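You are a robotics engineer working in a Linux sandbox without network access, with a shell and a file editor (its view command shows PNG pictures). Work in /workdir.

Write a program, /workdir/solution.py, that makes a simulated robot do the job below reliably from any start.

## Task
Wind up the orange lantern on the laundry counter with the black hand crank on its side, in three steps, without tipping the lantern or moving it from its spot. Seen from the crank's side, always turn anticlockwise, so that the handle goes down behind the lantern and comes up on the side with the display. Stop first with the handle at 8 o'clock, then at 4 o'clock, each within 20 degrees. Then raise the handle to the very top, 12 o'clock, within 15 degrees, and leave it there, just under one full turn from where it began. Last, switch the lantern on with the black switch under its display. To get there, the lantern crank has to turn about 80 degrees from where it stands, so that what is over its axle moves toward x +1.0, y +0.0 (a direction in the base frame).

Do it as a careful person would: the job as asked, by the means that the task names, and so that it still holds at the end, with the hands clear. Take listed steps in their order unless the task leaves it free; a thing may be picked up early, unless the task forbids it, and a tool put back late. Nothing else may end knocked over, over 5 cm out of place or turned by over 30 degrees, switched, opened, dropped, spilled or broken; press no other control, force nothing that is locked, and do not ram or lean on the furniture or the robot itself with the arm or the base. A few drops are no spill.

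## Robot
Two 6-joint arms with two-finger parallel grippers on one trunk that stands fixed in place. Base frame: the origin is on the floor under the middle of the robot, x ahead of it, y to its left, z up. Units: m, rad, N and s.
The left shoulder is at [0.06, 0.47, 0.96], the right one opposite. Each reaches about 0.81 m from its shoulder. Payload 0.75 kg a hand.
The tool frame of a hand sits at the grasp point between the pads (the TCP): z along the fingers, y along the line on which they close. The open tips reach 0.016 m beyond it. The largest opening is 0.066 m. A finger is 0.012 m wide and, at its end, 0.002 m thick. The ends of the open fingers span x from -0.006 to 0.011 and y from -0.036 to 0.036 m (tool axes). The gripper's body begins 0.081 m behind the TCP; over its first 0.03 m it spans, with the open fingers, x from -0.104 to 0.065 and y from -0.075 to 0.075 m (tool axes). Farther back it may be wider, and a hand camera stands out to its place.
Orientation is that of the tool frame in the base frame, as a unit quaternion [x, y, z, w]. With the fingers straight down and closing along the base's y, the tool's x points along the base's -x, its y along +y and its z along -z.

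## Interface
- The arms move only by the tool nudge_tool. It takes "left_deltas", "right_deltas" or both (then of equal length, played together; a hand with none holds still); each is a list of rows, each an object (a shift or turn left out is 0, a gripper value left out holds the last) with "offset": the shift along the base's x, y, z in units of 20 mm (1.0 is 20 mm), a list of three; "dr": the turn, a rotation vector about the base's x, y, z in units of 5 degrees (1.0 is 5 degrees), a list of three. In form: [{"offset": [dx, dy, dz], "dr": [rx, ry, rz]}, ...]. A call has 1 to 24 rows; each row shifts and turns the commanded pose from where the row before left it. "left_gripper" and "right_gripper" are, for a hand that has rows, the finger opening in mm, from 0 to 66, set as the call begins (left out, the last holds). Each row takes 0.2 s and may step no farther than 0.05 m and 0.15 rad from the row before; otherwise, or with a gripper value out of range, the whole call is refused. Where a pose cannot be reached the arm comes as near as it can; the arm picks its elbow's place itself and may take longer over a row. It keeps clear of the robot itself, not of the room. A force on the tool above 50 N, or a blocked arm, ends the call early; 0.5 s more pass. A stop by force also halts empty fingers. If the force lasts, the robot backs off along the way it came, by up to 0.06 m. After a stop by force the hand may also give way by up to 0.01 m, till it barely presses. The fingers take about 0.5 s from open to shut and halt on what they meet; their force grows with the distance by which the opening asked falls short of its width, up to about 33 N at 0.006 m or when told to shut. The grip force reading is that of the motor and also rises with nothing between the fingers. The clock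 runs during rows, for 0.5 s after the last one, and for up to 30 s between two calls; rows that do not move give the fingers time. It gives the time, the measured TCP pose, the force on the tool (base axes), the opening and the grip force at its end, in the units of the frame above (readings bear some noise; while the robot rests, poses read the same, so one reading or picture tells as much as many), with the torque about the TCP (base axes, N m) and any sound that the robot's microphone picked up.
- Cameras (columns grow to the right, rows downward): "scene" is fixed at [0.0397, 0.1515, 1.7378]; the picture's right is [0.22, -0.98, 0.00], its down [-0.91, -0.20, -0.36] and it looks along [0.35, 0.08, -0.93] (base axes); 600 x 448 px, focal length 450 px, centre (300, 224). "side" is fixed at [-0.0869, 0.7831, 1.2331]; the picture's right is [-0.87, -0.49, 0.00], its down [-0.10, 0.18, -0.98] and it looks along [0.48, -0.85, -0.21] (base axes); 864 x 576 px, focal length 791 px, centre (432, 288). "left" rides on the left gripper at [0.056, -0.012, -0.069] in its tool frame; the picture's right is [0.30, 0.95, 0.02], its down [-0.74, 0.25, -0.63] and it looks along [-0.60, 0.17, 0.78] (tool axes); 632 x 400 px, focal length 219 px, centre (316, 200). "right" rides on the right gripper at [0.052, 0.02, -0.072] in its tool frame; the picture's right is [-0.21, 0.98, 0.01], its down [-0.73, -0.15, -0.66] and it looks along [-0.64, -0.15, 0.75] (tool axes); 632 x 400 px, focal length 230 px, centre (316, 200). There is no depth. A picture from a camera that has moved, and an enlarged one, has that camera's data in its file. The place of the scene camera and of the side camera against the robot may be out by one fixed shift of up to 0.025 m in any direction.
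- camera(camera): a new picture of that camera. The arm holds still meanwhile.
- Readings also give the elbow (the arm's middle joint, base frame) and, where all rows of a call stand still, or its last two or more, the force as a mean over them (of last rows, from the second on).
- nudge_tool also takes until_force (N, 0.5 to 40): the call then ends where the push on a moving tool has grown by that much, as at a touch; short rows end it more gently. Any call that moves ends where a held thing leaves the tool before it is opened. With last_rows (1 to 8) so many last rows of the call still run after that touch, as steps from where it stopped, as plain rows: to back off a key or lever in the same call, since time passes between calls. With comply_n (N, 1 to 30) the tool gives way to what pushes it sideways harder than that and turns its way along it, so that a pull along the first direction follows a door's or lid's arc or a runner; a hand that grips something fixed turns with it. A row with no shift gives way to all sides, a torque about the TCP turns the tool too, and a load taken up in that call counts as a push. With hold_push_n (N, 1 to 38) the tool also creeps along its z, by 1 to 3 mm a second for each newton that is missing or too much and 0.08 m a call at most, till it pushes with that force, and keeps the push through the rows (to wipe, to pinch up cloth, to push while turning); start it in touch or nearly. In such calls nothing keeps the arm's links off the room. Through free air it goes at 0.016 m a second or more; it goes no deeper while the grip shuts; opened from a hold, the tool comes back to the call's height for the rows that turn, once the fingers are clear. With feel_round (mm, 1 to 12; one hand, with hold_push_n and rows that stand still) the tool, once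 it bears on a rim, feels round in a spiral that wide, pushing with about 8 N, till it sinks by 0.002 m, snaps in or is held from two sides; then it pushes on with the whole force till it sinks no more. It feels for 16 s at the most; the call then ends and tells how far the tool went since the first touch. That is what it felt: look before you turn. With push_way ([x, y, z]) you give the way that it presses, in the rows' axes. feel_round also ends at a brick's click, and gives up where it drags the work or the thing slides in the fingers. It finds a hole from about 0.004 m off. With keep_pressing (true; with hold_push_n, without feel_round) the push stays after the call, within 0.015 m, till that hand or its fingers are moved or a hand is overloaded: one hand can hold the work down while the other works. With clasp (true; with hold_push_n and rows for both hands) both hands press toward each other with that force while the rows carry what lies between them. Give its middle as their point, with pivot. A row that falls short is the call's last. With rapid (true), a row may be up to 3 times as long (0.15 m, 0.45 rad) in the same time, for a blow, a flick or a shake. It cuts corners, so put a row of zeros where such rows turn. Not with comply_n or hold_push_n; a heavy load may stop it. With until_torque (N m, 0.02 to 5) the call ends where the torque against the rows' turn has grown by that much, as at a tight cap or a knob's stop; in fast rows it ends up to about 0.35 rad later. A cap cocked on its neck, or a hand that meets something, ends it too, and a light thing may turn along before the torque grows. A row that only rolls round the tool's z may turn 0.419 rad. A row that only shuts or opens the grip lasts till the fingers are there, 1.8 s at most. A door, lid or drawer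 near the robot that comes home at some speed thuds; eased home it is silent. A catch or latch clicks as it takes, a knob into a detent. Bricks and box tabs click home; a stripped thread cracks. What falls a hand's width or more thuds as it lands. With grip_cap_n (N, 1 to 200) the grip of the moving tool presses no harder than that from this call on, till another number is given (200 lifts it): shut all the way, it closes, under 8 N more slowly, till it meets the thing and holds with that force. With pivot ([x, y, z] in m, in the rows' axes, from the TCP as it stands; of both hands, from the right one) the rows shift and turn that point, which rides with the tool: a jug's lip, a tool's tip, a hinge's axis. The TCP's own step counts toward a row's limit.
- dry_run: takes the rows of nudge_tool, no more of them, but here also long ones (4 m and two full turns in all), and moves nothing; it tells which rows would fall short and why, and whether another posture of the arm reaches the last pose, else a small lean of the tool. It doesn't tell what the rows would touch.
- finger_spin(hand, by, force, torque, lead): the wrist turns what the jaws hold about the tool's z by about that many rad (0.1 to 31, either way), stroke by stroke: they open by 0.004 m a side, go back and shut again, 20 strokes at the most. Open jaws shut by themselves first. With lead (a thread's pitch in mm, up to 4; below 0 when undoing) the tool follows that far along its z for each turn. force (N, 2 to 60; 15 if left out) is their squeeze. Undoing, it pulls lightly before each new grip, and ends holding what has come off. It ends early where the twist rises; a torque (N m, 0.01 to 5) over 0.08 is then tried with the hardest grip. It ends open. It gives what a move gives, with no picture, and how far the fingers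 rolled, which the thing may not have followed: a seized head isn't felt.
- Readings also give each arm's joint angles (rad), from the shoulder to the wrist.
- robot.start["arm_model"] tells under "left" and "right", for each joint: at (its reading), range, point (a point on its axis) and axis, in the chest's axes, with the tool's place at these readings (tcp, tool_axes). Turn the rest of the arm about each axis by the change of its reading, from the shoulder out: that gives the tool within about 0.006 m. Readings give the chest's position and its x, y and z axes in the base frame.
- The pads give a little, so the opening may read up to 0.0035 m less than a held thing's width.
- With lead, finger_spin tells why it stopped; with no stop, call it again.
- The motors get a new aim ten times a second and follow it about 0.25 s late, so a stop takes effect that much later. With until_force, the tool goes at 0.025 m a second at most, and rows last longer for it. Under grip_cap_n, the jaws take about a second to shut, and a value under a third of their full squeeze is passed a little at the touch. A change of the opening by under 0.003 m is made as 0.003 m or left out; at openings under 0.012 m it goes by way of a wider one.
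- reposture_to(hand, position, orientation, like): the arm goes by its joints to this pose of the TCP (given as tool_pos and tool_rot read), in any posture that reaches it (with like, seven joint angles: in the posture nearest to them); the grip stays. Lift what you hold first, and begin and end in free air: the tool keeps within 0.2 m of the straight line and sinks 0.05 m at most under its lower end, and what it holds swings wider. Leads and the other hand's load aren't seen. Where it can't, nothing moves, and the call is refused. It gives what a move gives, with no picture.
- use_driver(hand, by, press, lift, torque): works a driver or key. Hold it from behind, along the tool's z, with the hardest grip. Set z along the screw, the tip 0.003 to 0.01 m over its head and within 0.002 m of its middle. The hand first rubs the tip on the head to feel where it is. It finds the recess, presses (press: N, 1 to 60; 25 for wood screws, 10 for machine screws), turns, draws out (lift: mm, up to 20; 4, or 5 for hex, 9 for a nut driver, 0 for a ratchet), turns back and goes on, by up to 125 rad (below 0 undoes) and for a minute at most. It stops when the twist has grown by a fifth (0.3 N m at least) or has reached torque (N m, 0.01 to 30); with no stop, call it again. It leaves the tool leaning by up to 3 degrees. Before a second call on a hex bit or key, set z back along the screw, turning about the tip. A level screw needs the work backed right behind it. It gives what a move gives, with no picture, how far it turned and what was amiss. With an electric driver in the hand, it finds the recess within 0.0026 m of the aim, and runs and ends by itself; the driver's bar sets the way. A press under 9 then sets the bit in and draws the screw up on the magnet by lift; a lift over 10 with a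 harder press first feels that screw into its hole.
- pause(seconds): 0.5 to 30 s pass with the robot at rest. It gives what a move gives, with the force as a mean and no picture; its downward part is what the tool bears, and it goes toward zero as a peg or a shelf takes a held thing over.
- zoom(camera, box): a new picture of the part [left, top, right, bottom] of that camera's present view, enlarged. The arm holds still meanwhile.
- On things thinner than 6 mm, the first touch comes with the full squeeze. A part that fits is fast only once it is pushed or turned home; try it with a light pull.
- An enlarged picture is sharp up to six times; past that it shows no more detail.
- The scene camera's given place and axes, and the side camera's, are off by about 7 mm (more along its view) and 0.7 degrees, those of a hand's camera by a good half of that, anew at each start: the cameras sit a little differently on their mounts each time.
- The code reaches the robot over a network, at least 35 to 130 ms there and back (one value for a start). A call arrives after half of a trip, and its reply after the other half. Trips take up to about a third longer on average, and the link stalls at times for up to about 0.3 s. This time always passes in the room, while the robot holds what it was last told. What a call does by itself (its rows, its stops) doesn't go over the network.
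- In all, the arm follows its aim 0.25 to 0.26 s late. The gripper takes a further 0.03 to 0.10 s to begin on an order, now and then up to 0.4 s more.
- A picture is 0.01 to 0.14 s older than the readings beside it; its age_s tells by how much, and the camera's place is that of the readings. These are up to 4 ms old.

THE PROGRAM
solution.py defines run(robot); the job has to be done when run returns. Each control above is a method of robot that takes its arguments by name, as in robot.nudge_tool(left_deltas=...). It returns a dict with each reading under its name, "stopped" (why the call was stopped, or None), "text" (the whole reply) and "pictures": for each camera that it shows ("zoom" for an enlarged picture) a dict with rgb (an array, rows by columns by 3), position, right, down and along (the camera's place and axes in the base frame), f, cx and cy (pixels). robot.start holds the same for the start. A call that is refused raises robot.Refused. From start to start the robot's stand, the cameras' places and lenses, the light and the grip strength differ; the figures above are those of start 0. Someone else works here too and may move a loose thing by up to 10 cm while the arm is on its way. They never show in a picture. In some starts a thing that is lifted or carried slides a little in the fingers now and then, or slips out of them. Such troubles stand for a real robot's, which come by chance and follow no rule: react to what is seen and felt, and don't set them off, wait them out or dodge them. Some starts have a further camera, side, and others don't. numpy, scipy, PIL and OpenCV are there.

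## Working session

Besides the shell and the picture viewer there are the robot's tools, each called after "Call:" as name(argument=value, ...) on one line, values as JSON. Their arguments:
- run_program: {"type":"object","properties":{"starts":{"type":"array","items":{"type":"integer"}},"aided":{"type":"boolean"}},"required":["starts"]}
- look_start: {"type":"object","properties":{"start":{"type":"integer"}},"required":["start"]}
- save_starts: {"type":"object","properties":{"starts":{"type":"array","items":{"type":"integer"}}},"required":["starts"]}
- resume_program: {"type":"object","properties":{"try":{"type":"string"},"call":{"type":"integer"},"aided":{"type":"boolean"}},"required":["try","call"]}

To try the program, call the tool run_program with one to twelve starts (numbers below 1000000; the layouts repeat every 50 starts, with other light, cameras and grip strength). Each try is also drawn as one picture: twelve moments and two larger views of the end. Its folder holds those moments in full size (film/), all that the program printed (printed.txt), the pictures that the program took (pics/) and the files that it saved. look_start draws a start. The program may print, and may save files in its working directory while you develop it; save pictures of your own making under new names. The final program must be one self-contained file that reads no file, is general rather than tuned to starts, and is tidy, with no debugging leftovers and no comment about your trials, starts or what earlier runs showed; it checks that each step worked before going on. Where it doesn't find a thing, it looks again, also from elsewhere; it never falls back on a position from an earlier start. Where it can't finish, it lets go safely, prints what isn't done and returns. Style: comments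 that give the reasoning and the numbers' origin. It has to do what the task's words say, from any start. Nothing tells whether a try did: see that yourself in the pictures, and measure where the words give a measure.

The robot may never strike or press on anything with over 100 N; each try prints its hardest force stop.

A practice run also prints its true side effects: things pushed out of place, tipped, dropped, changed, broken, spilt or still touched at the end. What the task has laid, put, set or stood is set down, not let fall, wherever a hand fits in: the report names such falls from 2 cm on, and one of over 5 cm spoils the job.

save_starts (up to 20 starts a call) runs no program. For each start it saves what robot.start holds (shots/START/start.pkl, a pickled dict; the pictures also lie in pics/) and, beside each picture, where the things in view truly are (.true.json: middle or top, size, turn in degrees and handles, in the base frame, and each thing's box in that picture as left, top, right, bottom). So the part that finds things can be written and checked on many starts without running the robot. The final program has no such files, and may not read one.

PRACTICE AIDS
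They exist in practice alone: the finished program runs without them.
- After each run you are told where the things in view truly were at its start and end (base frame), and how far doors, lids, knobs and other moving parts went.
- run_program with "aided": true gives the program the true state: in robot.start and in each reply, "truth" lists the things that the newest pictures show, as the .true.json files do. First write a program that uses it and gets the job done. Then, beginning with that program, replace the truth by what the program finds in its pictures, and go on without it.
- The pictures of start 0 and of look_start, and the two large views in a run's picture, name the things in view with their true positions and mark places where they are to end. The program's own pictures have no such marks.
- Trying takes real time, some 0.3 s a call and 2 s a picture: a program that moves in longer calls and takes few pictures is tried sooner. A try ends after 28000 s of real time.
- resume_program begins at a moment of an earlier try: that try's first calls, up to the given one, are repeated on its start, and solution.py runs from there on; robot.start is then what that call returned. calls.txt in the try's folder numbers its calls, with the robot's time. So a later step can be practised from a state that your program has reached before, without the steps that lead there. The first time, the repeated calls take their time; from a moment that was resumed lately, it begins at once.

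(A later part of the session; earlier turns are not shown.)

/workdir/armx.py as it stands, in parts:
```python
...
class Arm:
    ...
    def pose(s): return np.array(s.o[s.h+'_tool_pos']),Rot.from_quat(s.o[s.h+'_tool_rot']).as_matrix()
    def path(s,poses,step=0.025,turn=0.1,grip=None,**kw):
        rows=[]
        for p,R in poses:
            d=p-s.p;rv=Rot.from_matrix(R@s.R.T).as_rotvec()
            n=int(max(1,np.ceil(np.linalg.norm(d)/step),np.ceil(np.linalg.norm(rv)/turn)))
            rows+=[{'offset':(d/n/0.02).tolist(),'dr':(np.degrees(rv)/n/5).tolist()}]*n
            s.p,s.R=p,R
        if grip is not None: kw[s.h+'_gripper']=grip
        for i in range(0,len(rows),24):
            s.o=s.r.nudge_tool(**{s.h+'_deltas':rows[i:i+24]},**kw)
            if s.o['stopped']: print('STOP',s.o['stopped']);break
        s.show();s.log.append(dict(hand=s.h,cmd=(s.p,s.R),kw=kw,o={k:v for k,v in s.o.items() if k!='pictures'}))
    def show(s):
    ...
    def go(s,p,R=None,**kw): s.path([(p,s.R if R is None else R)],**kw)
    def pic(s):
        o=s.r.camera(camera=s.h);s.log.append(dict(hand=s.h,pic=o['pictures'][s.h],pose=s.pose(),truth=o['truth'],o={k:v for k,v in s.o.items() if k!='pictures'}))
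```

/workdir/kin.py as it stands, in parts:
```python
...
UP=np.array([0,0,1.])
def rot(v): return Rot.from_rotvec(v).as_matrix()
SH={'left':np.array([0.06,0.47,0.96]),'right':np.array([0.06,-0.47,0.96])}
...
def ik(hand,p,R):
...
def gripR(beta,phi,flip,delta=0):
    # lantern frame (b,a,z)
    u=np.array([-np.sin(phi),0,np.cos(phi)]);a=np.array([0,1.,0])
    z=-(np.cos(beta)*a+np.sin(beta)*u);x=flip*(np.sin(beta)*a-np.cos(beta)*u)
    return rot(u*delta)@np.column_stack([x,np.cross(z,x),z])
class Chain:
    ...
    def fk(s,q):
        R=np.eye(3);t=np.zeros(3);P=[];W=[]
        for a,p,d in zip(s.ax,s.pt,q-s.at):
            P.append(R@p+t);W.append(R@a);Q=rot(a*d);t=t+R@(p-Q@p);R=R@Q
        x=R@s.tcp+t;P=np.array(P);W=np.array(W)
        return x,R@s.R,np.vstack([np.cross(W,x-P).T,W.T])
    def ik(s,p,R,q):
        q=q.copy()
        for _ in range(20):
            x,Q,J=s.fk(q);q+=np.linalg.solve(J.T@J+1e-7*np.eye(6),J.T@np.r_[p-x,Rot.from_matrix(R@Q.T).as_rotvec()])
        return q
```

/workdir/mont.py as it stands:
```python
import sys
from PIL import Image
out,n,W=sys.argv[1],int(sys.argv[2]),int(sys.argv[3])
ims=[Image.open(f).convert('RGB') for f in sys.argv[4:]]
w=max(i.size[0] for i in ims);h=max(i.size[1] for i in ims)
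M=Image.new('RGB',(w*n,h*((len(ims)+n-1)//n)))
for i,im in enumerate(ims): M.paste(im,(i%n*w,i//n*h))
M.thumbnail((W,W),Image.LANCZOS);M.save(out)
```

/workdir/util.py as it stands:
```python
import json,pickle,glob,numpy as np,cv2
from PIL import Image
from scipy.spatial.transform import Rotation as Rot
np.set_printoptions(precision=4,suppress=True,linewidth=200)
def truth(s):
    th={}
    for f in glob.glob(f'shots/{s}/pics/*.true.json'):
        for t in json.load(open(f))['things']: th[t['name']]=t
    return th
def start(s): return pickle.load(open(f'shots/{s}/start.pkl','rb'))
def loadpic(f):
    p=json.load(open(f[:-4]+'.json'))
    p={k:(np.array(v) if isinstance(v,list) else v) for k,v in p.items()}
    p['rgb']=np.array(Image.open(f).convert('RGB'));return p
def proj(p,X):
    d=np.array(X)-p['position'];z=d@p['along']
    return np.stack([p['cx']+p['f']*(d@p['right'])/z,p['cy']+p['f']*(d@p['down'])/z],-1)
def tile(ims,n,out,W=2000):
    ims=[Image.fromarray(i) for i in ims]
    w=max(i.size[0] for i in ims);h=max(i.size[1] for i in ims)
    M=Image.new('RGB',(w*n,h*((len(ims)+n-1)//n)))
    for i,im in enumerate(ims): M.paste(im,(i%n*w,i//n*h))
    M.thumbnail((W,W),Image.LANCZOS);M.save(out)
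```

View /workdir/pics/a.png

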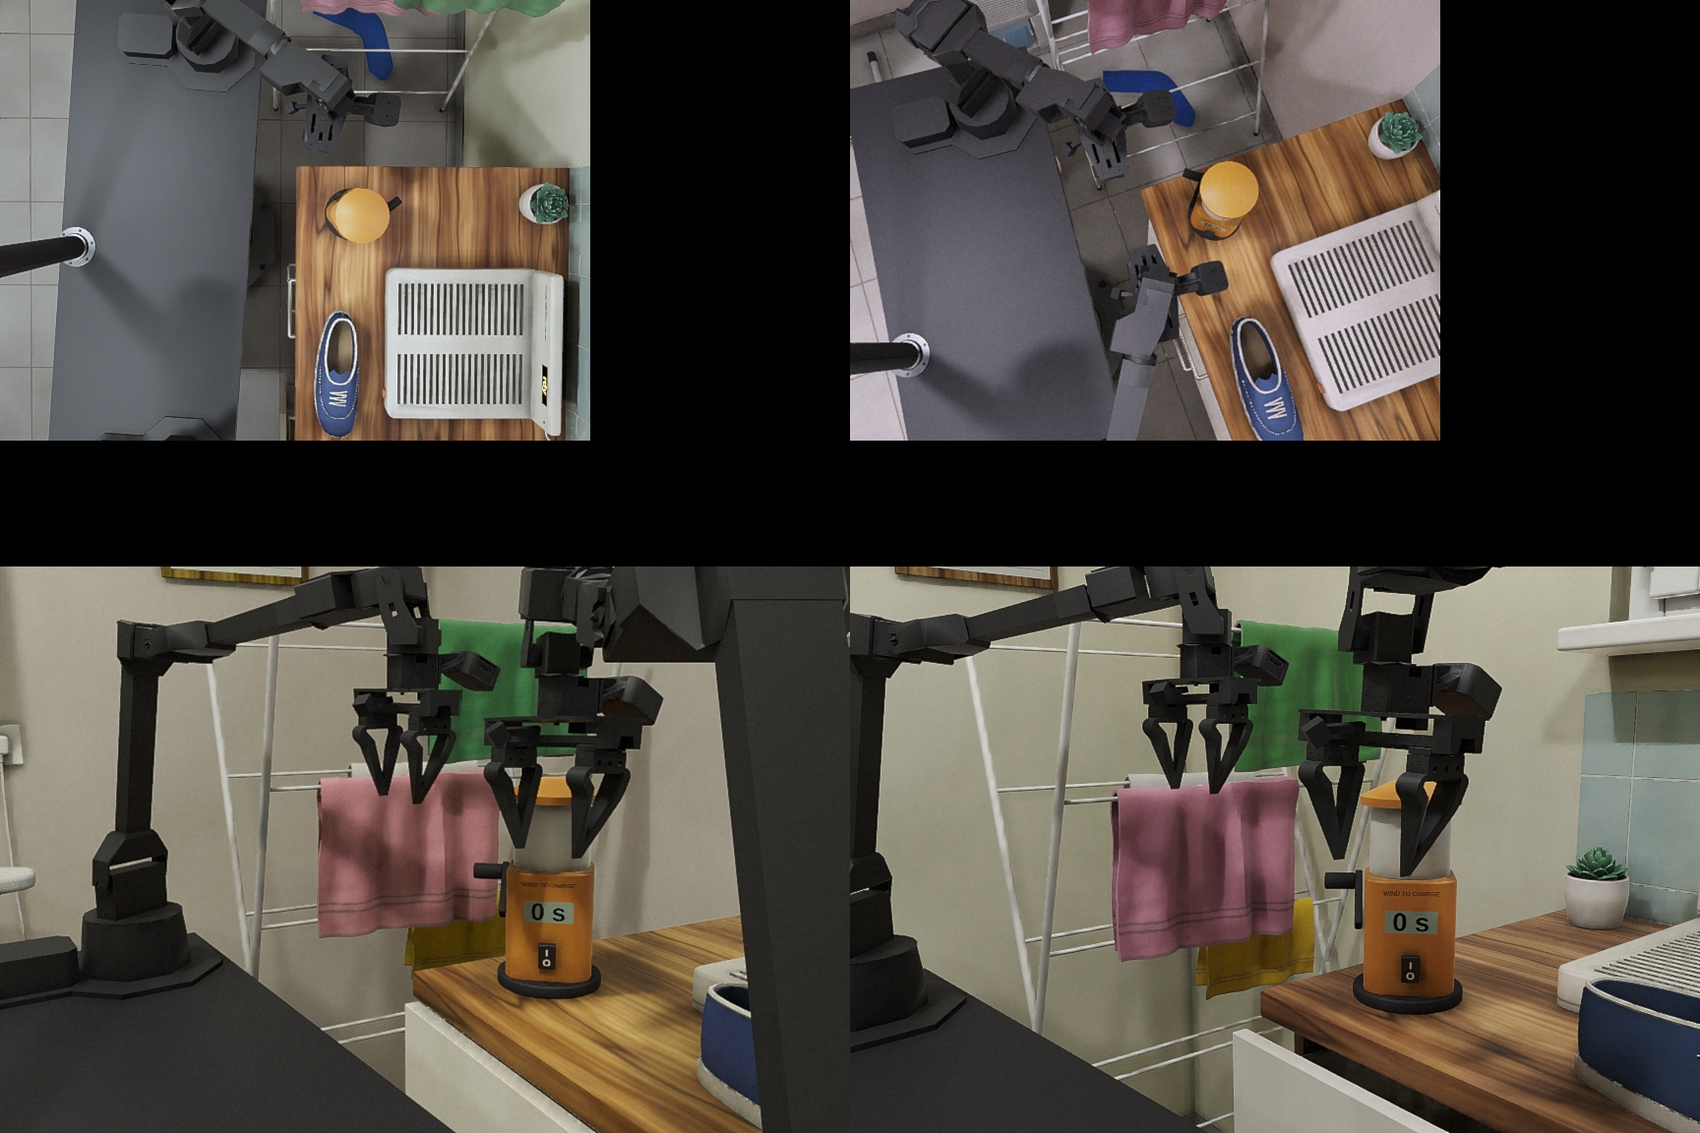

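View /workdir/pics/b.png

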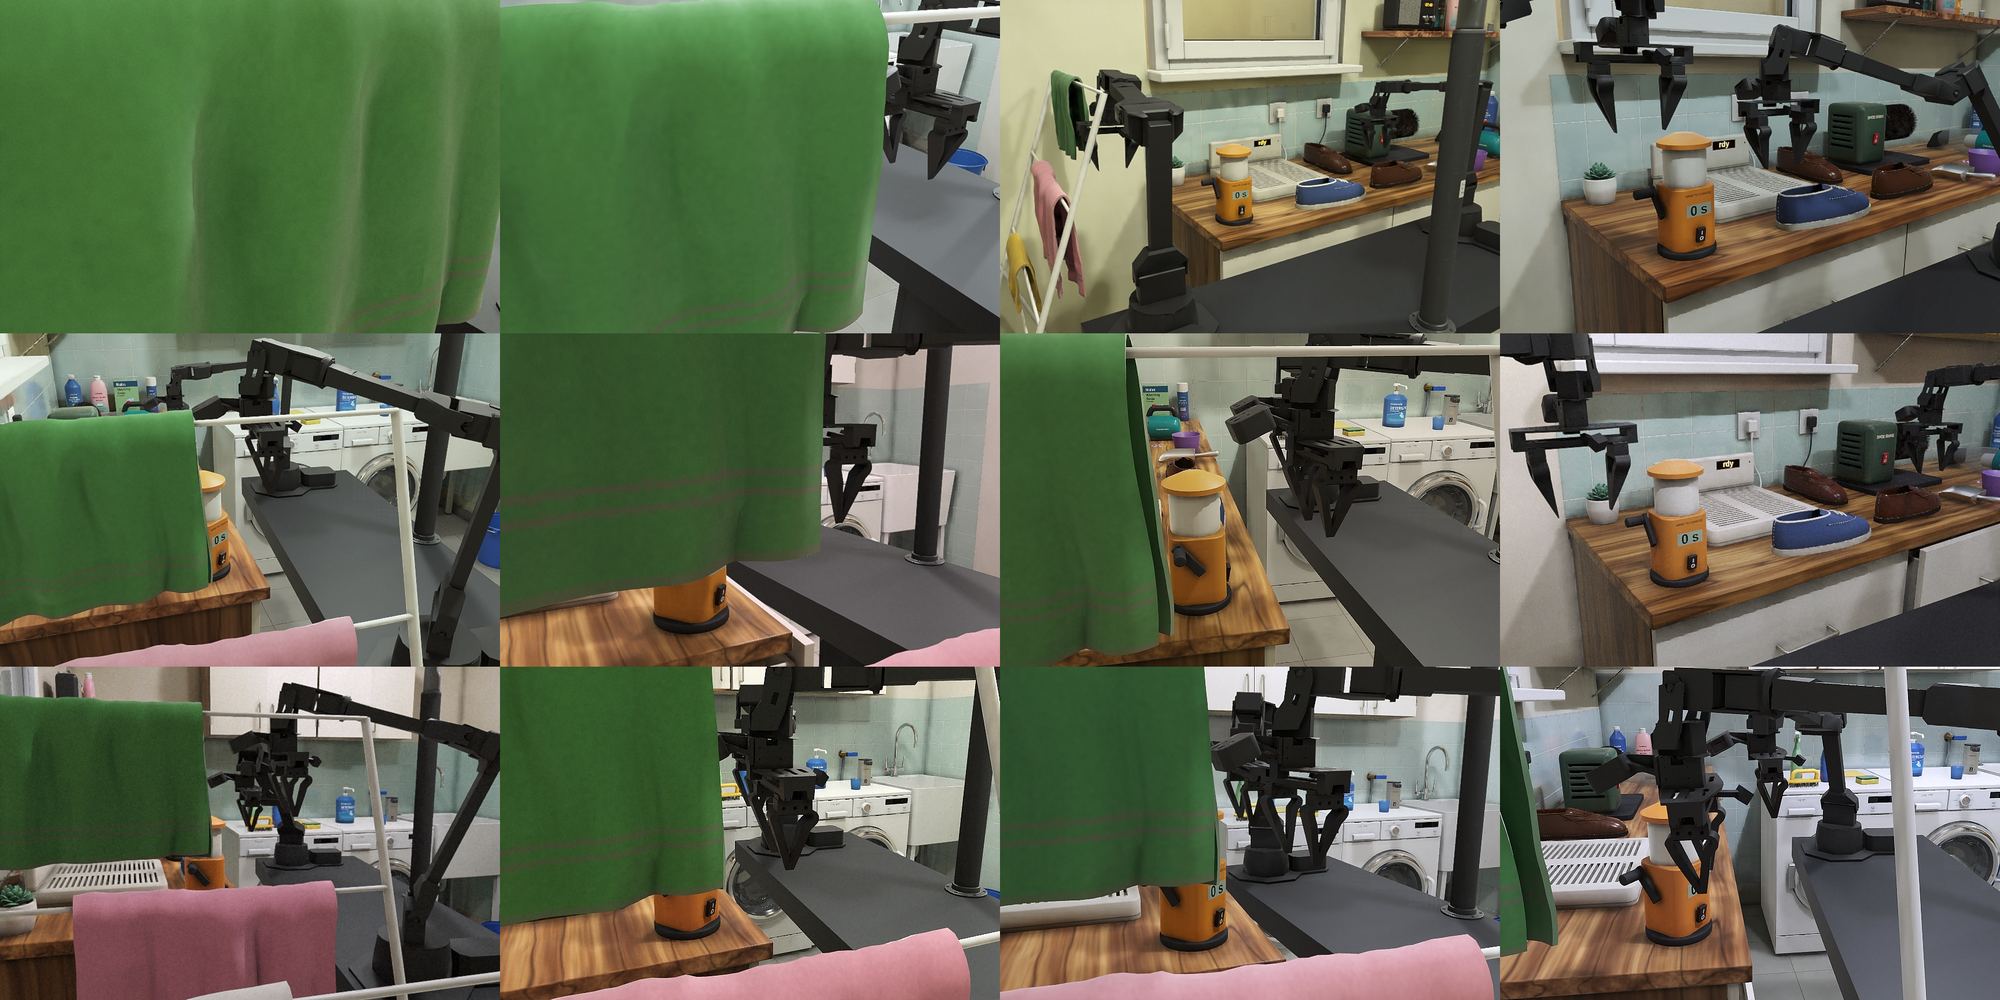

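```bash
cd /workdir; cat > room.py <<'E'
from util import *
def pts(th):
    o={}
    for n in('tea towel','hand towel'):
        if n in th:
            for i,c in enumerate(th[n]['own_corners']): o[n,i]=c
    if 'shoe dryer button' in th: o['b']=th['shoe dryer button']['centre']
    if 'canvas shoe' in th: o['s']=th['canvas shoe']['centre']
    return o
P0=pts(truth(0))
def room(s):
    P=pts(truth(s));k=[k for k in P if k in P0]
    A=np.array([P0[i] for i in k]);B=np.array([P[i] for i in k]);a=A-A.mean(0);b=B-B.mean(0)
    ang=np.arctan2((a[:,0]*b[:,1]-a[:,1]*b[:,0]).sum(),(a[:,:2]*b[:,:2]).sum())
    if len(k)<3: ang=np.radians(truth(s)['canvas shoe']['yaw']-4)
    R=Rot.from_rotvec([0,0,ang]).as_matrix();t=B.mean(0)-R@A.mean(0)
    return R,t,np.abs(A@R.T+t-B).max()
def tri(obs):
    A=np.zeros((3,3));b=np.zeros(3);L=[]
    for s,c,u,v in obs:
        p=start(s)['pictures'][c];R,t,_=room(s)
        d=p['along']+p['right']*(u-p['cx'])/p['f']+p['down']*(v-p['cy'])/p['f'];d=R.T@d/np.linalg.norm(d);o=R.T@(p['position']-t)
        M=np.eye(3)-np.outer(d,d);A+=M;b+=M@o;L.append((M,o))
    X=np.linalg.solve(A,b);return X,[round(float(np.linalg.norm(M@(X-o))),3) for M,o in L]
if __name__=='__main__':
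    top=tri([(17,'side',686,135),(24,'side',631,90),(15,'side',178,159),(9,'side',816,69)])
    mid=tri([(17,'side',714,492),(24,'side',670,380),(10,'side',211,239),(8,'side',266,222)])
    cor=tri([(17,'scene',302,170),(25,'scene',297,191),(0,'scene',283,255),(0,'side',360,505),(8,'side',420,412)])
    print(top,mid,cor)
    y0=np.arctan2(0.12,0.99);R0=Rot.from_rotvec([0,0,y0]).as_matrix()
    print('rack in counter frame',R0.T@(top[0]-cor[0]),R0.T@(mid[0]-cor[0]),[R0.T@(np.array(c)-cor[0]) for c in truth(0)['tea towel']['own_corners']])
    for s in range(30):
        R,t,e=room(s);c=R@cor[0]+t;Rr=R@R0;L=truth(s)['wind-up lantern'];T=R@top[0]+t
        print(s,round(e,3),'yaw %.1f'%np.degrees(np.arctan2(Rr[1,0],Rr[0,0])),'corner',c.round(3),'lantern',(Rr.T@(L['centre']-c))[:2].round(3),L['yaw'],'rack',T.round(3),'az %.0f'%np.degrees(np.arctan2(T[1]-.47,T[0]-.06)),'lant az %.0f'%np.degrees(np.arctan2(L['centre'][1]-.47,L['centre'][0]-.06)),(T-L['centre'])[:2].round(3))
E
python3 room.py
cat > c5.py <<'E'
from util import *;from kin import *
log=pickle.load(open(f'runs/006_start1/log.pkl','rb'))
ch=Chain(start(1),'left');DQ=[];TA=[]
for e in log:
    if 'cmd' in e and e['hand']=='left' and 'left_mean force' in e['o']:
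        o=e['o'];q=np.array(o['left_joint angles'])[ch.J];x,R,J=ch.fk(q)
        qm=ch.ik(np.array(o['left_tool_pos']),Rot.from_quat(o['left_tool_rot']).as_matrix(),q)
        dq=ch.ik(*e['cmd'],q)-qm;tau=-J.T@np.r_[o['left_mean force'],o['left_ft_torque']]
        DQ.append(dq);TA.append(tau);print((dq*1000).round(1),tau.round(2),((x-o['left_tool_pos'])*1000).round(1))
DQ=np.array(DQ);TA=np.array(TA)
for j in range(6): print(np.polyfit(DQ[:,j],TA[:,j],1),np.corrcoef(DQ[:,j],TA[:,j])[0,1])
E
python3 c5.py
```

```text
(array([0.2081, 0.5328, 1.2977]), [0.002, 0.004, 0.003, 0.004]) (array([0.2194, 0.6298, 1.0696]), [0.015, 0.009, 0.012, 0.03]) (array([0.3027, 0.2414, 0.8927]), [0.031, 0.011, 0.019, 0.01, 0.01])
rack in counter frame [-0.0588  0.3006  0.4051] [-0.036   0.3956  0.1769] [array([0.1748, 0.2846, 0.2023]), array([0.448 , 0.2696, 0.2113]), array([0.4577, 0.2997, 0.2033]), array([0.1862, 0.3034, 0.2133])]
0 0.0 yaw 6.9 corner [0.303 0.241 0.893] lantern [ 0.127 -0.105] -89.0 rack [0.208 0.533 1.298] az 23 lant az -40 [-0.233  0.381]
1 0.001 yaw -4.7 corner [0.358 0.161 0.883] lantern [ 0.131 -0.104] -94.0 rack [0.323 0.466 1.288] az -1 lant az -45 [-0.157  0.419]
2 0.0 yaw 5.9 corner [0.333 0.202 0.884] lantern [ 0.104 -0.11 ] -37.0 rack [0.243 0.495 1.289] az 8 lant az -43 [-0.204  0.391]
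3 0.001 yaw 3.5 corner [0.33  0.189 0.887] lantern [ 0.118 -0.119] -91.0 rack [0.252 0.486 1.292] az 5 lant az -45 [-0.203  0.408]
4 0.0 yaw -2.1 corner [0.344 0.186 0.882] lantern [ 0.119 -0.119] -41.0 rack [0.296 0.488 1.287] az 4 lant az -46 [-0.163  0.426]
5 0.001 yaw -3.8 corner [0.273 0.172 0.896] lantern [ 0.131 -0.117] -96.0 rack [0.234 0.476 1.301] az 2 lant az -52 [-0.162  0.43 ]
6 0.0 yaw 5.9 corner [0.334 0.183 0.886] lantern [ 0.119 -0.116] -126.0 rack [0.245 0.476 1.291] az 2 lant az -44 [-0.219  0.396]
7 0.001 yaw 2.3 corner [0.352 0.164 0.899] lantern [ 0.127 -0.097] -36.0 rack [0.282 0.462 1.304] az -2 lant az -43 [-0.201  0.39 ]
8 0.0 yaw -0.1 corner [0.264 0.126 0.89 ] lantern [ 0.13  -0.086] -45.0 rack [0.206 0.426 1.295] az -17 lant az -52 [-0.188  0.386]
9 0.001 yaw 0.5 corner [0.376 0.101 0.885] lantern [ 0.127 -0.112] -89.0 rack [0.315 0.401 1.29 ] az -15 lant az -47 [-0.189  0.411]
10 0.001 yaw -6.0 corner [0.345 0.111 0.892] lantern [ 0.11  -0.111] -51.0 rack [0.318 0.416 1.297] az -12 lant az -51 [-0.125  0.427]
11 0.001 yaw 1.1 corner [0.286 0.208 0.892] lantern [ 0.122 -0.12 ] -93.0 rack [0.221 0.508 1.297] az 13 lant az -47 [-0.189  0.418]
12 0.028 yaw 1.8 corner [0.316 0.191 0.885] lantern [ 0.118 -0.096] -139.0 rack [0.248 0.489 1.29 ] az 6 lant az -45 [-0.189  0.39 ]
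13 0.001 yaw -4.9 corner [0.369 0.015 0.889] lantern [ 0.125 -0.1  ] -141.0 rack [0.336 0.32  1.294] az -29 lant az -53 [-0.149  0.415]
14 0.001 yaw -1.3 corner [0.305 0.205 0.883] lantern [ 0.128 -0.11 ] -87.0 rack [0.253 0.507 1.288] az 11 lant az -46 [-0.177  0.415]
15 0.001 yaw -0.8 corner [0.27  0.222 0.891] lantern [ 0.122 -0.105] -95.0 rack [0.215 0.523 1.296] az 19 lant az -47 [-0.176  0.408]
16 0.001 yaw 2.7 corner [0.296 0.191 0.893] lantern [ 0.116 -0.104] -86.0 rack [0.223 0.488 1.298] az 6 lant az -47 [-0.193  0.396]
17 0.001 yaw 4.0 corner [0.27  0.214 0.889] lantern [ 0.118 -0.105] -137.0 rack [0.19  0.51  1.294] az 17 lant az -46 [-0.205  0.393]
18 0.001 yaw 2.7 corner [0.313 0.167 0.894] lantern [ 0.132 -0.115] -40.0 rack [0.24  0.464 1.299] az -2 lant az -47 [-0.21   0.406]
19 0.001 yaw -4.4 corner [0.327 0.149 0.897] lantern [ 0.124 -0.113] -97.0 rack [0.291 0.453 1.302] az -4 lant az -49 [-0.151  0.427]
20 0.001 yaw -5.5 corner [0.331 0.196 0.883] lantern [ 0.114 -0.106] -147.0 rack [0.302 0.501 1.288] az 7 lant az -46 [-0.133  0.422]
21 0.001 yaw -3.2 corner [0.352 0.175 0.88 ] lantern [ 0.134 -0.112] -93.0 rack [0.31  0.478 1.285] az 2 lant az -45 [-0.169  0.422]
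22 0.0 yaw -4.1 corner [0.368 0.13  0.897] lantern [ 0.122 -0.114] -46.0 rack [0.331 0.434 1.302] az -8 lant az -48 [-0.151  0.426]
23 0.001 yaw 4.3 corner [0.321 0.243 0.882] lantern [ 0.112 -0.103] -83.0 rack [0.24  0.539 1.287] az 21 lant az -40 [-0.2   0.39]
24 0.001 yaw 6.6 corner [0.284 0.264 0.883] lantern [ 0.119 -0.123] -91.0 rack [0.191 0.555 1.288] az 33 lant az -41 [-0.226  0.4  ]
25 0.001 yaw 4.9 corner [0.333 0.2   0.895] lantern [ 0.129 -0.101] -35.0 rack [0.248 0.495 1.3  ] az 7 lant az -41 [-0.222  0.385]
26 0.001 yaw 4.5 corner [0.319 0.178 0.881] lantern [ 0.115 -0.108] -138.0 rack [0.237 0.474 1.286] az 1 lant az -46 [-0.205  0.394]
27 0.001 yaw -5.8 corner [0.316 0.152 0.898] lantern [ 0.12  -0.117] -142.0 rack [0.288 0.457 1.303] az -3 lant az -51 [-0.136  0.433]
28 0.001 yaw 4.3 corner [0.331 0.188 0.893] lantern [ 0.112 -0.121] -125.0 rack [0.249 0.483 1.298] az 4 lant az -45 [-0.203  0.407]
29 0.001 yaw 3.0 corner [0.335 0.168 0.893] lantern [ 0.113 -0.121] -92.0 rack [0.261 0.465 1.298] az -1 lant az -47 [-0.193  0.412]
[  9.3 -12.   16.   -5.4 -26.7  -1.2] [ 0.83  2.58  2.17 -0.69  0.24  0.02] [-0.   0.6 -0.3]
[  4.1  -8.6   4.5 -16.9 -18.2  -0.7] [-3.7  -1.46 -4.91  0.52 -4.4   0.03] [0.  0.3 0.3]
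[  8.9  -9.4  14.2 -11.1 -21.7  -4.1] [ 0.86  2.56  2.13 -0.64  0.58 -0.02] [-0.1  0.2  0.7]
[  1.9 -45.5  14.4  -4.1 -26.5  -4.3] [ 2.89 -1.03  3.97 -0.73  3.76 -0.  ] [-0.2  0.1  0.2]
[  9.4  -7.9   2.4 -17.6 -12.    3.7] [-2.75 -1.45 -5.03  0.71 -4.37  0.02] [-0.2  0.5  0.3]
[  4.2 -14.6  31.2  -6.5 -34.6  -8.2] [ 0.2   2.67  2.27 -0.81  0.43  0.01] [-0.2 -0.3 -0.2]
[  4.6 -52.6  29.7 -10.  -28.2 -10. ] [ 3.28 -0.72  4.13 -0.54  4.86 -0.01] [-0.3 -0.2  0.3]
[ 10.5 -45.8  21.5 -15.5 -29.5   3.2] [ 3.48 -0.17  4.41 -0.48  4.08 -0.02] [-0.1  0.2  0.2]
[  1.  -45.6  15.8  -6.  -14.8  -6.6] [ 2.27 -1.44  2.46 -0.11  3.65 -0.02] [-0.1  0.1  0.6]
[  8.7 -15.2   7.5 -15.  -28.7   2.6] [-2.26 -1.   -4.55  0.79 -4.19  0.02] [-0.1 -0.1 -0.2]
[  3.  -47.8  21.2  -7.9 -30.4  -3.6] [ 2.21 -0.67  3.83 -0.5   3.46  0.06] [ 0.1  0.1 -0.3]
[  1.3 -46.8  24.9  -3.5 -17.3  -7. ] [ 2.53 -1.12  3.75 -0.63  4.1   0.02] [ 0.3  0.4 -0.3]
[ 11.  -20.6   9.1 -16.  -22.7   4. ] [-1.78 -1.4  -3.94  0.98 -2.4   0.  ] [-0.   0.1 -0.1]
[  7.8 -13.6   8.2 -17.1 -18.1  -0.1] [-2.86 -1.24 -4.81  0.88 -4.07 -0.05] [ 0.5  0.8 -0.2]
[-292.1284    2.1596] -0.4123411252616617
[29.6502  0.54  ] 0.3356417111110656
[366.0685  -5.3421] 0.8261749388926581
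[-105.4258   -1.2373] -0.8062767555321223
[-180.4032   -3.8366] -0.3310730862016123
[0.2432 0.0054] 0.038892902764219826
```

```bash
cd /workdir; python3 - <<'E'
s=open('/workdir/armx.py').read()
s=s.replace("            if s.o['stopped']: print('STOP',s.o['stopped']);break\n","""            x={k:v for k,v in s.o.items() if k not in s.r.start and 'allow' not in k and 'mean' not in k and k!='stops so far'}
            if x or s.o['stopped']: print('NOTE',s.o['stopped'],x)
            if 'now the measured' in s.o['text'] or 'out of reach' in s.o['text']: s.p,s.R=s.pose();break
""")
open('/workdir/armx.py','w').write(s)
E
cat > exp3.py <<'E'
def run(robot):
    log=[]
    th={t['name']:t for t in robot.start['truth']};L=th['wind-up lantern']
    C=np.array([*L['centre'][:2],L['foot_top_z'][0]]);RL=rot(UP*np.radians(L['yaw']+90))
    A=Arm(robot,'left',log);B=Arm(robot,'right',log)
    R=RL@gripR(np.radians(42),np.radians(np.clip((-105-L['yaw']),0,40)),1)
    H=lambda t:C+RL@np.array([0.045*np.sin(np.radians(t)),0.074,0.08+0.045*np.cos(np.radians(t))])
    A.go(H(40)-0.07*R[:,2],R);A.pic()
    h=C-SH['right'];h[2]=0;h/=np.linalg.norm(h);e=np.radians(25)
    z=h*np.cos(e)-UP*np.sin(e);y=np.cross(UP,h);RB=np.column_stack([np.cross(y,z),y,z])
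    T=C+0.222*UP
    B.go(T+0.07*UP-0.12*h,RB,grip=24);B.pic()
    B.go(T+0.05*UP-0.008*h,RB);B.pic()
    B.go(T+0.015*UP-0.008*h,RB);B.pic()
    for i in range(8): B.go(B.p-0.008*UP,step=0.004)
    B.pic();A.pic()
    A.go(H(40),R,step=0.01);A.pic()
    A.path([(A.p,A.R)]*4,grip=0);A.pic()
    for t in range(40,350,20):
        A.path([(H(min(u,360)),R) for u in range(t+5,t+21,5)])
        if t%60==0:A.pic()
    A.path([(A.p,A.R)]*3,grip=50);A.pic()
    A.go(A.p-0.06*R[:,2]);A.pic()
    for i in range(8): B.go(B.p+0.012*UP,step=0.004)
    pickle.dump(log,open('log.pkl','wb'))
E
cat kin.py armx.py exp3.py > solution.py
```

```text
(no output)
```

Call:
run_program(starts=[1], aided=true)

```text
start 1: the program ran to its end; ended at 65 s after 55 calls; force stops 0; side effects: lantern was pushed out of place; picture: runs/007_start1/film.png
truly, at the start (base frame, m): lantern crank middle [0.506, 0.106, 0.98], turned to 40.0 degrees (shut 0.0, open 360.0); lantern switch middle [0.43, 0.051, 0.919], turned to -10.0 degrees (shut -10.0, open 10.0); wind-up lantern middle [0.48, 0.047, 0.985], turned -94.0 degrees; canvas shoe middle [0.411, -0.297, 0.911], turned -8.0 degrees; hand towel middle [0.571, 0.517, 0.936], its own corners [[0.398, 0.509, 0.818], [0.72, 0.492, 0.807], [0.733, 0.507, 0.839], [0.42, 0.553, 0.819]], 12% lying open; tea towel middle [0.699, 0.421, 1.188], its own corners [[0.555, 0.431, 1.085], [0.826, 0.394, 1.094], [0.838, 0.422, 1.087], [0.567, 0.449, 1.096]], 12% lying open
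truly, at the end (base frame, m): lantern crank middle [0.452, 0.135, 0.956], turned to 87.0 degrees (shut 0.0, open 360.0); lantern switch middle [0.373, 0.069, 0.919], turned to -10.0 degrees (shut -10.0, open 10.0); wind-up lantern middle [0.422, 0.072, 0.985], turned -86.0 degrees; tea towel middle [0.699, 0.421, 1.188], its own corners [[0.555, 0.431, 1.085], [0.826, 0.394, 1.094], [0.838, 0.422, 1.087], [0.567, 0.449, 1.096]], 12% lying open; hand towel middle [0.571, 0.517, 0.936], its own corners [[0.398, 0.509, 0.818], [0.72, 0.492, 0.807], [0.733, 0.507, 0.839], [0.42, 0.553, 0.819]], 12% lying open; succulent middle [0.871, 0.037, 0.929], turned 15.0 degrees; canvas shoe middle [0.411, -0.297, 0.911], turned -8.0 degrees; shoe dryer middle [0.685, -0.248, 0.944], turned -95.0 degrees
truly, parts that move: lantern crank turns from 0 (shut) to 360 (open) degrees: 40 at the start, 40 to 129.8 on the way, 87 at the end; lantern switch turns from -10 (shut) to 10 (open) degrees: -10 at the start, -10 to -10 on the way, -10 at the end; sewing drawer slides from 0 (shut) to 390 (open) mm: 0 at the start, 0 to 0 on the way, 0 at the end
 6.4 -3.  31.3] [-3.2 -1.4  0.3] F [18.2, -5.1, 21.6] 0.0173 73.5 [[0.484, 0.044, 0.985], -96.0, 0]
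l err [ 8.8  1.2 19.8] [-2.4 -0.4  1. ] F [19.2, -6.3, 15.3] 0.0155 99.3 [[0.482, 0.045, 0.985], -91.0, 0]
l err [11.6  3.7 16.6] [-2.2  0.5  2.1] F [23.0, -5.0, 13.2] 0.0146 112.5 [[0.479, 0.046, 0.985], -87.0, 0]
l err [13.8  5.1 13.7] [-2.1  0.8  2.3] F [23.7, -5.3, 12.6] 0.0142 119.3 [[0.474, 0.046, 0.985], -83.0, 0]
l err [13.   6.7  5.7] [-1.5  1.5  2.5] F [24.4, -6.0, 7.3] 0.0141 126.5 [[0.466, 0.047, 0.985], -80.0, 0]
l err [11.4  8.3 -4.2] [-0.6  2.   2.2] F [24.4, -6.7, 0.2] 0.0142 129.1 [[0.455, 0.049, 0.985], -79.0, 0]
l err [ 12.9  11.5 -16.8] [0.2 2.7 2.6] F [27.4, -6.2, -1.6] 0.0144 129.8 [[0.449, 0.052, 0.985], -77.0, 0]
l err [ 11.6  11.9 -31.4] [1.5 3.9 2.4] F [27.4, -9.2, -11.6] 0.0149 129.8 [[0.448, 0.051, 0.986], -74.0, 1]
l err [  6.1  14.  -45. ] [2.7 5.4 2.1] F [11.7, -2.5, -20.8] 0.0152 129.8 [[0.446, 0.051, 0.987], -72.0, 2]
l err [  1.7  14.9 -53.8] [4.  6.4 1.6] F [1.6, 3.5, -23.4] 0.0154 128.2 [[0.449, 0.049, 0.99], -72.0, 5]
l err [  0.1  16.7 -50.1] [ 4.3  5.  -0.2] F [-11.6, 12.3, -21.5] 0.0154 117.9 [[0.452, 0.045, 0.994], -75.0, 12]
l err [  2.1  18.9 -35.9] [ 3.8  2.8 -0.4] F [-24.9, 20.5, -14.6] 0.0147 95.1 [[0.448, 0.05, 0.996], -84.0, 19]
l err [ -1.3  17.3 -32.1] [ 3.5  1.8 -1.9] F [-30.3, 23.2, -12.6] 0.0149 87.0 [[0.451, 0.051, 0.996], -89.0, 19]
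l err [  2.    6.7 -18.5] [ 0.9  2.3 -0.5] F [-6.1, 5.7, -5.7] 0.0501 87.0 [[0.441, 0.058, 0.994], -87.0, 14]
l err [  0.4  -0.6 -19.6] [ 0.3  3.1 -0.6] F [-0.7, -1.1, -7.0] 0.0499 87.0 [[0.437, 0.061, 0.993], -86.0, 11]
r err [-1.7 -4.7 58.6] [ 6.  -2.6  0.4] F [-9.9, -13.7, 15.2] 0.0245 87.0 [[0.436, 0.061, 0.993], -86.0, 11]
r err [-2.2 -3.9 47.2] [ 4.8 -1.9  0.7] F [-10.4, -13.1, 11.9] 0.0245 87.0 [[0.436, 0.061, 0.993], -86.0, 11]
r err [-2.3 -1.8 35.3] [ 3.8 -1.3  0.7] F [-9.6, -12.2, 7.2] 0.0245 87.0 [[0.436, 0.062, 0.993], -86.0, 11]
r err [-2.1 -1.5 23.8] [ 2.5 -0.5  1. ] F [-10.8, -12.5, 3.7] 0.0245 87.0 [[0.436, 0.062, 0.993], -86.0, 11]
r err [-1.8 -0.6 11.9] [1.2 0.1 1.1] F [-10.6, -14.4, -1.6] 0.0245 87.0 [[0.436, 0.062, 0.993], -87.0, 11]
r err [-1.1 -0.4 -2.5] [-0.3  0.9  1.2] F [-15.2, -18.4, -9.2] 0.0243 87.0 [[0.422, 0.072, 0.985], -86.0, 0]
r err [-0.7 -0.1 -3.1] [-0.3  0.9  1.2] F [-15.2, -17.5, -9.7] 0.0243 87.0 [[0.422, 0.072, 0.985], -86.0, 0]
r err [-0.7  0.  -1.5] [-0.3  0.8  1.3] F [-15.5, -18.2, -11.2] 0.0243 87.0 [[0.422, 0.072, 0.985], -86.0, 0]
```

```bash
cd /workdir; head -24 runs/007_start1/printed.txt;  python3 mont.py pics/a.png 4 1900 $(ls runs/007_start1/pics/*t.png | sed -n 4,15p)
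```

```text
l err [-2.1 -0.4 -2.7] [-0.3  1.4 -0.4] F [-19.1, 5.2, -4.5] 0.0659 40.0 [[0.48, 0.047, 0.985], -94.0, 0]
r err [  2.8   4.7 -10.5] [-1.5  1.6  1.3] F [9.9, 15.1, 6.6] 0.0243 40.0 [[0.48, 0.047, 0.985], -94.0, 0]
r err [ 0.3 -2.1 -2.3] [-0.3  0.9  1.1] F [-14.6, -19.4, -10.1] 0.0243 40.0 [[0.48, 0.047, 0.985], -94.0, 0]
r err [2.  0.6 6.7] [0.7 0.6 0.8] F [13.3, 16.0, 13.9] 0.0243 40.0 [[0.48, 0.047, 0.985], -94.0, 0]
r err [ 1.7  0.3 14.5] [1.5 0.  0.9] F [12.8, 14.3, 15.7] 0.0243 40.0 [[0.48, 0.047, 0.985], -94.0, 0]
r err [ 1.2  0.4 22.3] [ 2.2 -0.4  0.8] F [12.0, 14.9, 17.6] 0.0243 40.0 [[0.48, 0.047, 0.985], -94.0, 0]
r err [ 0.7 -0.3 30. ] [ 3.  -0.8  0.7] F [11.0, 13.1, 20.0] 0.0243 40.0 [[0.48, 0.047, 0.985], -94.0, 0]
r err [ 0.5 -0.9 37.8] [ 3.7 -1.3  0.7] F [10.5, 11.9, 23.0] 0.0245 40.0 [[0.48, 0.047, 0.985], -94.0, 0]
r err [ 0.5 -1.1 45.5] [ 4.5 -2.   0.6] F [12.9, 13.6, 26.4] 0.0245 40.0 [[0.48, 0.047, 0.985], -94.0, 0]
r err [ 0.9 -1.3 53.1] [ 5.2 -2.2  0.4] F [12.3, 13.1, 29.7] 0.0245 40.0 [[0.48, 0.047, 0.985], -94.0, 0]
r err [ 0.8 -1.7 60.9] [ 6.  -2.7  0.5] F [14.7, 15.8, 32.7] 0.0245 40.0 [[0.48, 0.047, 0.985], -94.0, 0]
r err [ 1.1 -1.7 68.7] [ 6.8 -3.1  0.3] F [17.9, 16.8, 35.7] 0.0246 40.0 [[0.48, 0.047, 0.985], -94.0, 0]
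l err [0.3 3.1 1.5] [-0.3  1.  -0.4] F [0.8, 1.7, 5.0] 0.0659 40.0 [[0.48, 0.047, 0.985], -94.0, 0]
l err [-0.2  2.1  0.1] [-0.3  1.1 -0.5] F [-11.1, 6.0, 0.0] 0.0181 40.1 [[0.48, 0.047, 0.985], -96.0, 0]
l err [-5.6 -0.  11.7] [-0.9  0.1 -1.5] F [-21.0, 11.1, 8.6] 0.0179 40.6 [[0.483, 0.045, 0.985], -97.0, 0]
l err [-6.4 -1.4 22.2] [-1.9  0.3 -1.4] F [-22.9, 13.3, 14.4] 0.0182 47.1 [[0.484, 0.044, 0.985], -97.0, 0]
l err [-1.7 -2.4 29.2] [-2.4 -0.7 -1.1] F [0.3, 4.1, 21.6] 0.0178 58.2 [[0.484, 0.044, 0.985], -97.0, 0]
l err [ 6.4 -3.  31.3] [-3.2 -1.4  0.3] F [18.2, -5.1, 21.6] 0.0173 73.5 [[0.484, 0.044, 0.985], -96.0, 0]
l err [ 8.8  1.2 19.8] [-2.4 -0.4  1. ] F [19.2, -6.3, 15.3] 0.0155 99.3 [[0.482, 0.045, 0.985], -91.0, 0]
l err [11.6  3.7 16.6] [-2.2  0.5  2.1] F [23.0, -5.0, 13.2] 0.0146 112.5 [[0.479, 0.046, 0.985], -87.0, 0]
l err [13.8  5.1 13.7] [-2.1  0.8  2.3] F [23.7, -5.3, 12.6] 0.0142 119.3 [[0.474, 0.046, 0.985], -83.0, 0]
l err [13.   6.7  5.7] [-1.5  1.5  2.5] F [24.4, -6.0, 7.3] 0.0141 126.5 [[0.466, 0.047, 0.985], -80.0, 0]
l err [11.4  8.3 -4.2] [-0.6  2.   2.2] F [24.4, -6.7, 0.2] 0.0142 129.1 [[0.455, 0.049, 0.985], -79.0, 0]
l err [ 12.9  11.5 -16.8] [0.2 2.7 2.6] F [27.4, -6.2, -1.6] 0.0144 129.8 [[0.449, 0.052, 0.985], -77.0, 0]
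```

View /workdir/pics/a.png

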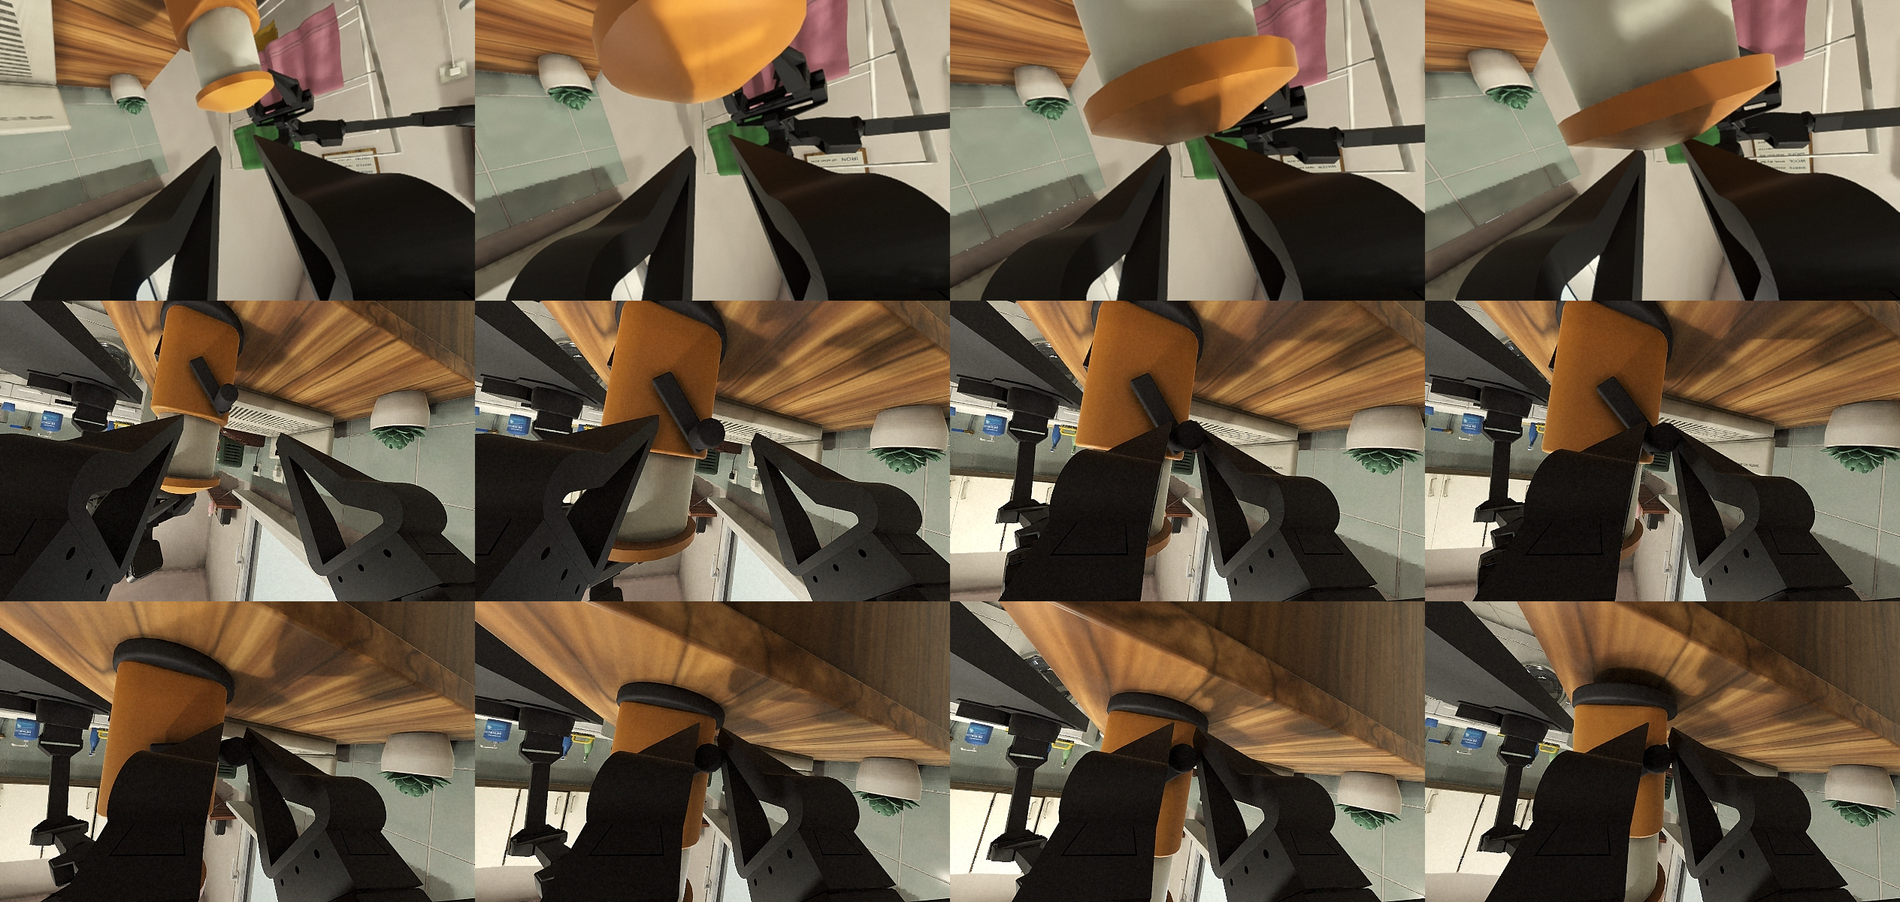

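```bash
cd /workdir; python3 - <<'E'
s=open('/workdir/exp3.py').read()
s=s[:s.index("    B.pic();A.pic()\n")].replace(';B.pic()','').replace(';A.pic()','')
open('/workdir/exp_head.py','w').write(s)
E
cat > exp4.py <<'E'
    tip=R@np.array([0.006,0,0.014])
    def G(t):
        d=RL@np.array([np.cos(np.radians(np.clip(t,65,110))),0,-np.sin(np.radians(np.clip(t,65,110)))])
        return H(t)-0.007*d-tip
    A.go(G(40)+0.03*UP,grip=10)
    A.go(G(40)+0.015*UP,step=0.005)
    A.go(G(40),step=0.005);A.pic()
    for t in range(40,90,5):
        A.path([(G(t+5)-UP*min(0.015,(t-35)*0.001),R)])
    A.pic()
    for i in range(5): A.go(A.p-0.004*UP)
    A.pic()
    for i in range(6): A.go(A.p+0.008*UP)
    pickle.dump(log,open('log.pkl','wb'))
E
cat kin.py armx.py exp_head.py exp4.py > solution.py
```

```text
(no output)
```

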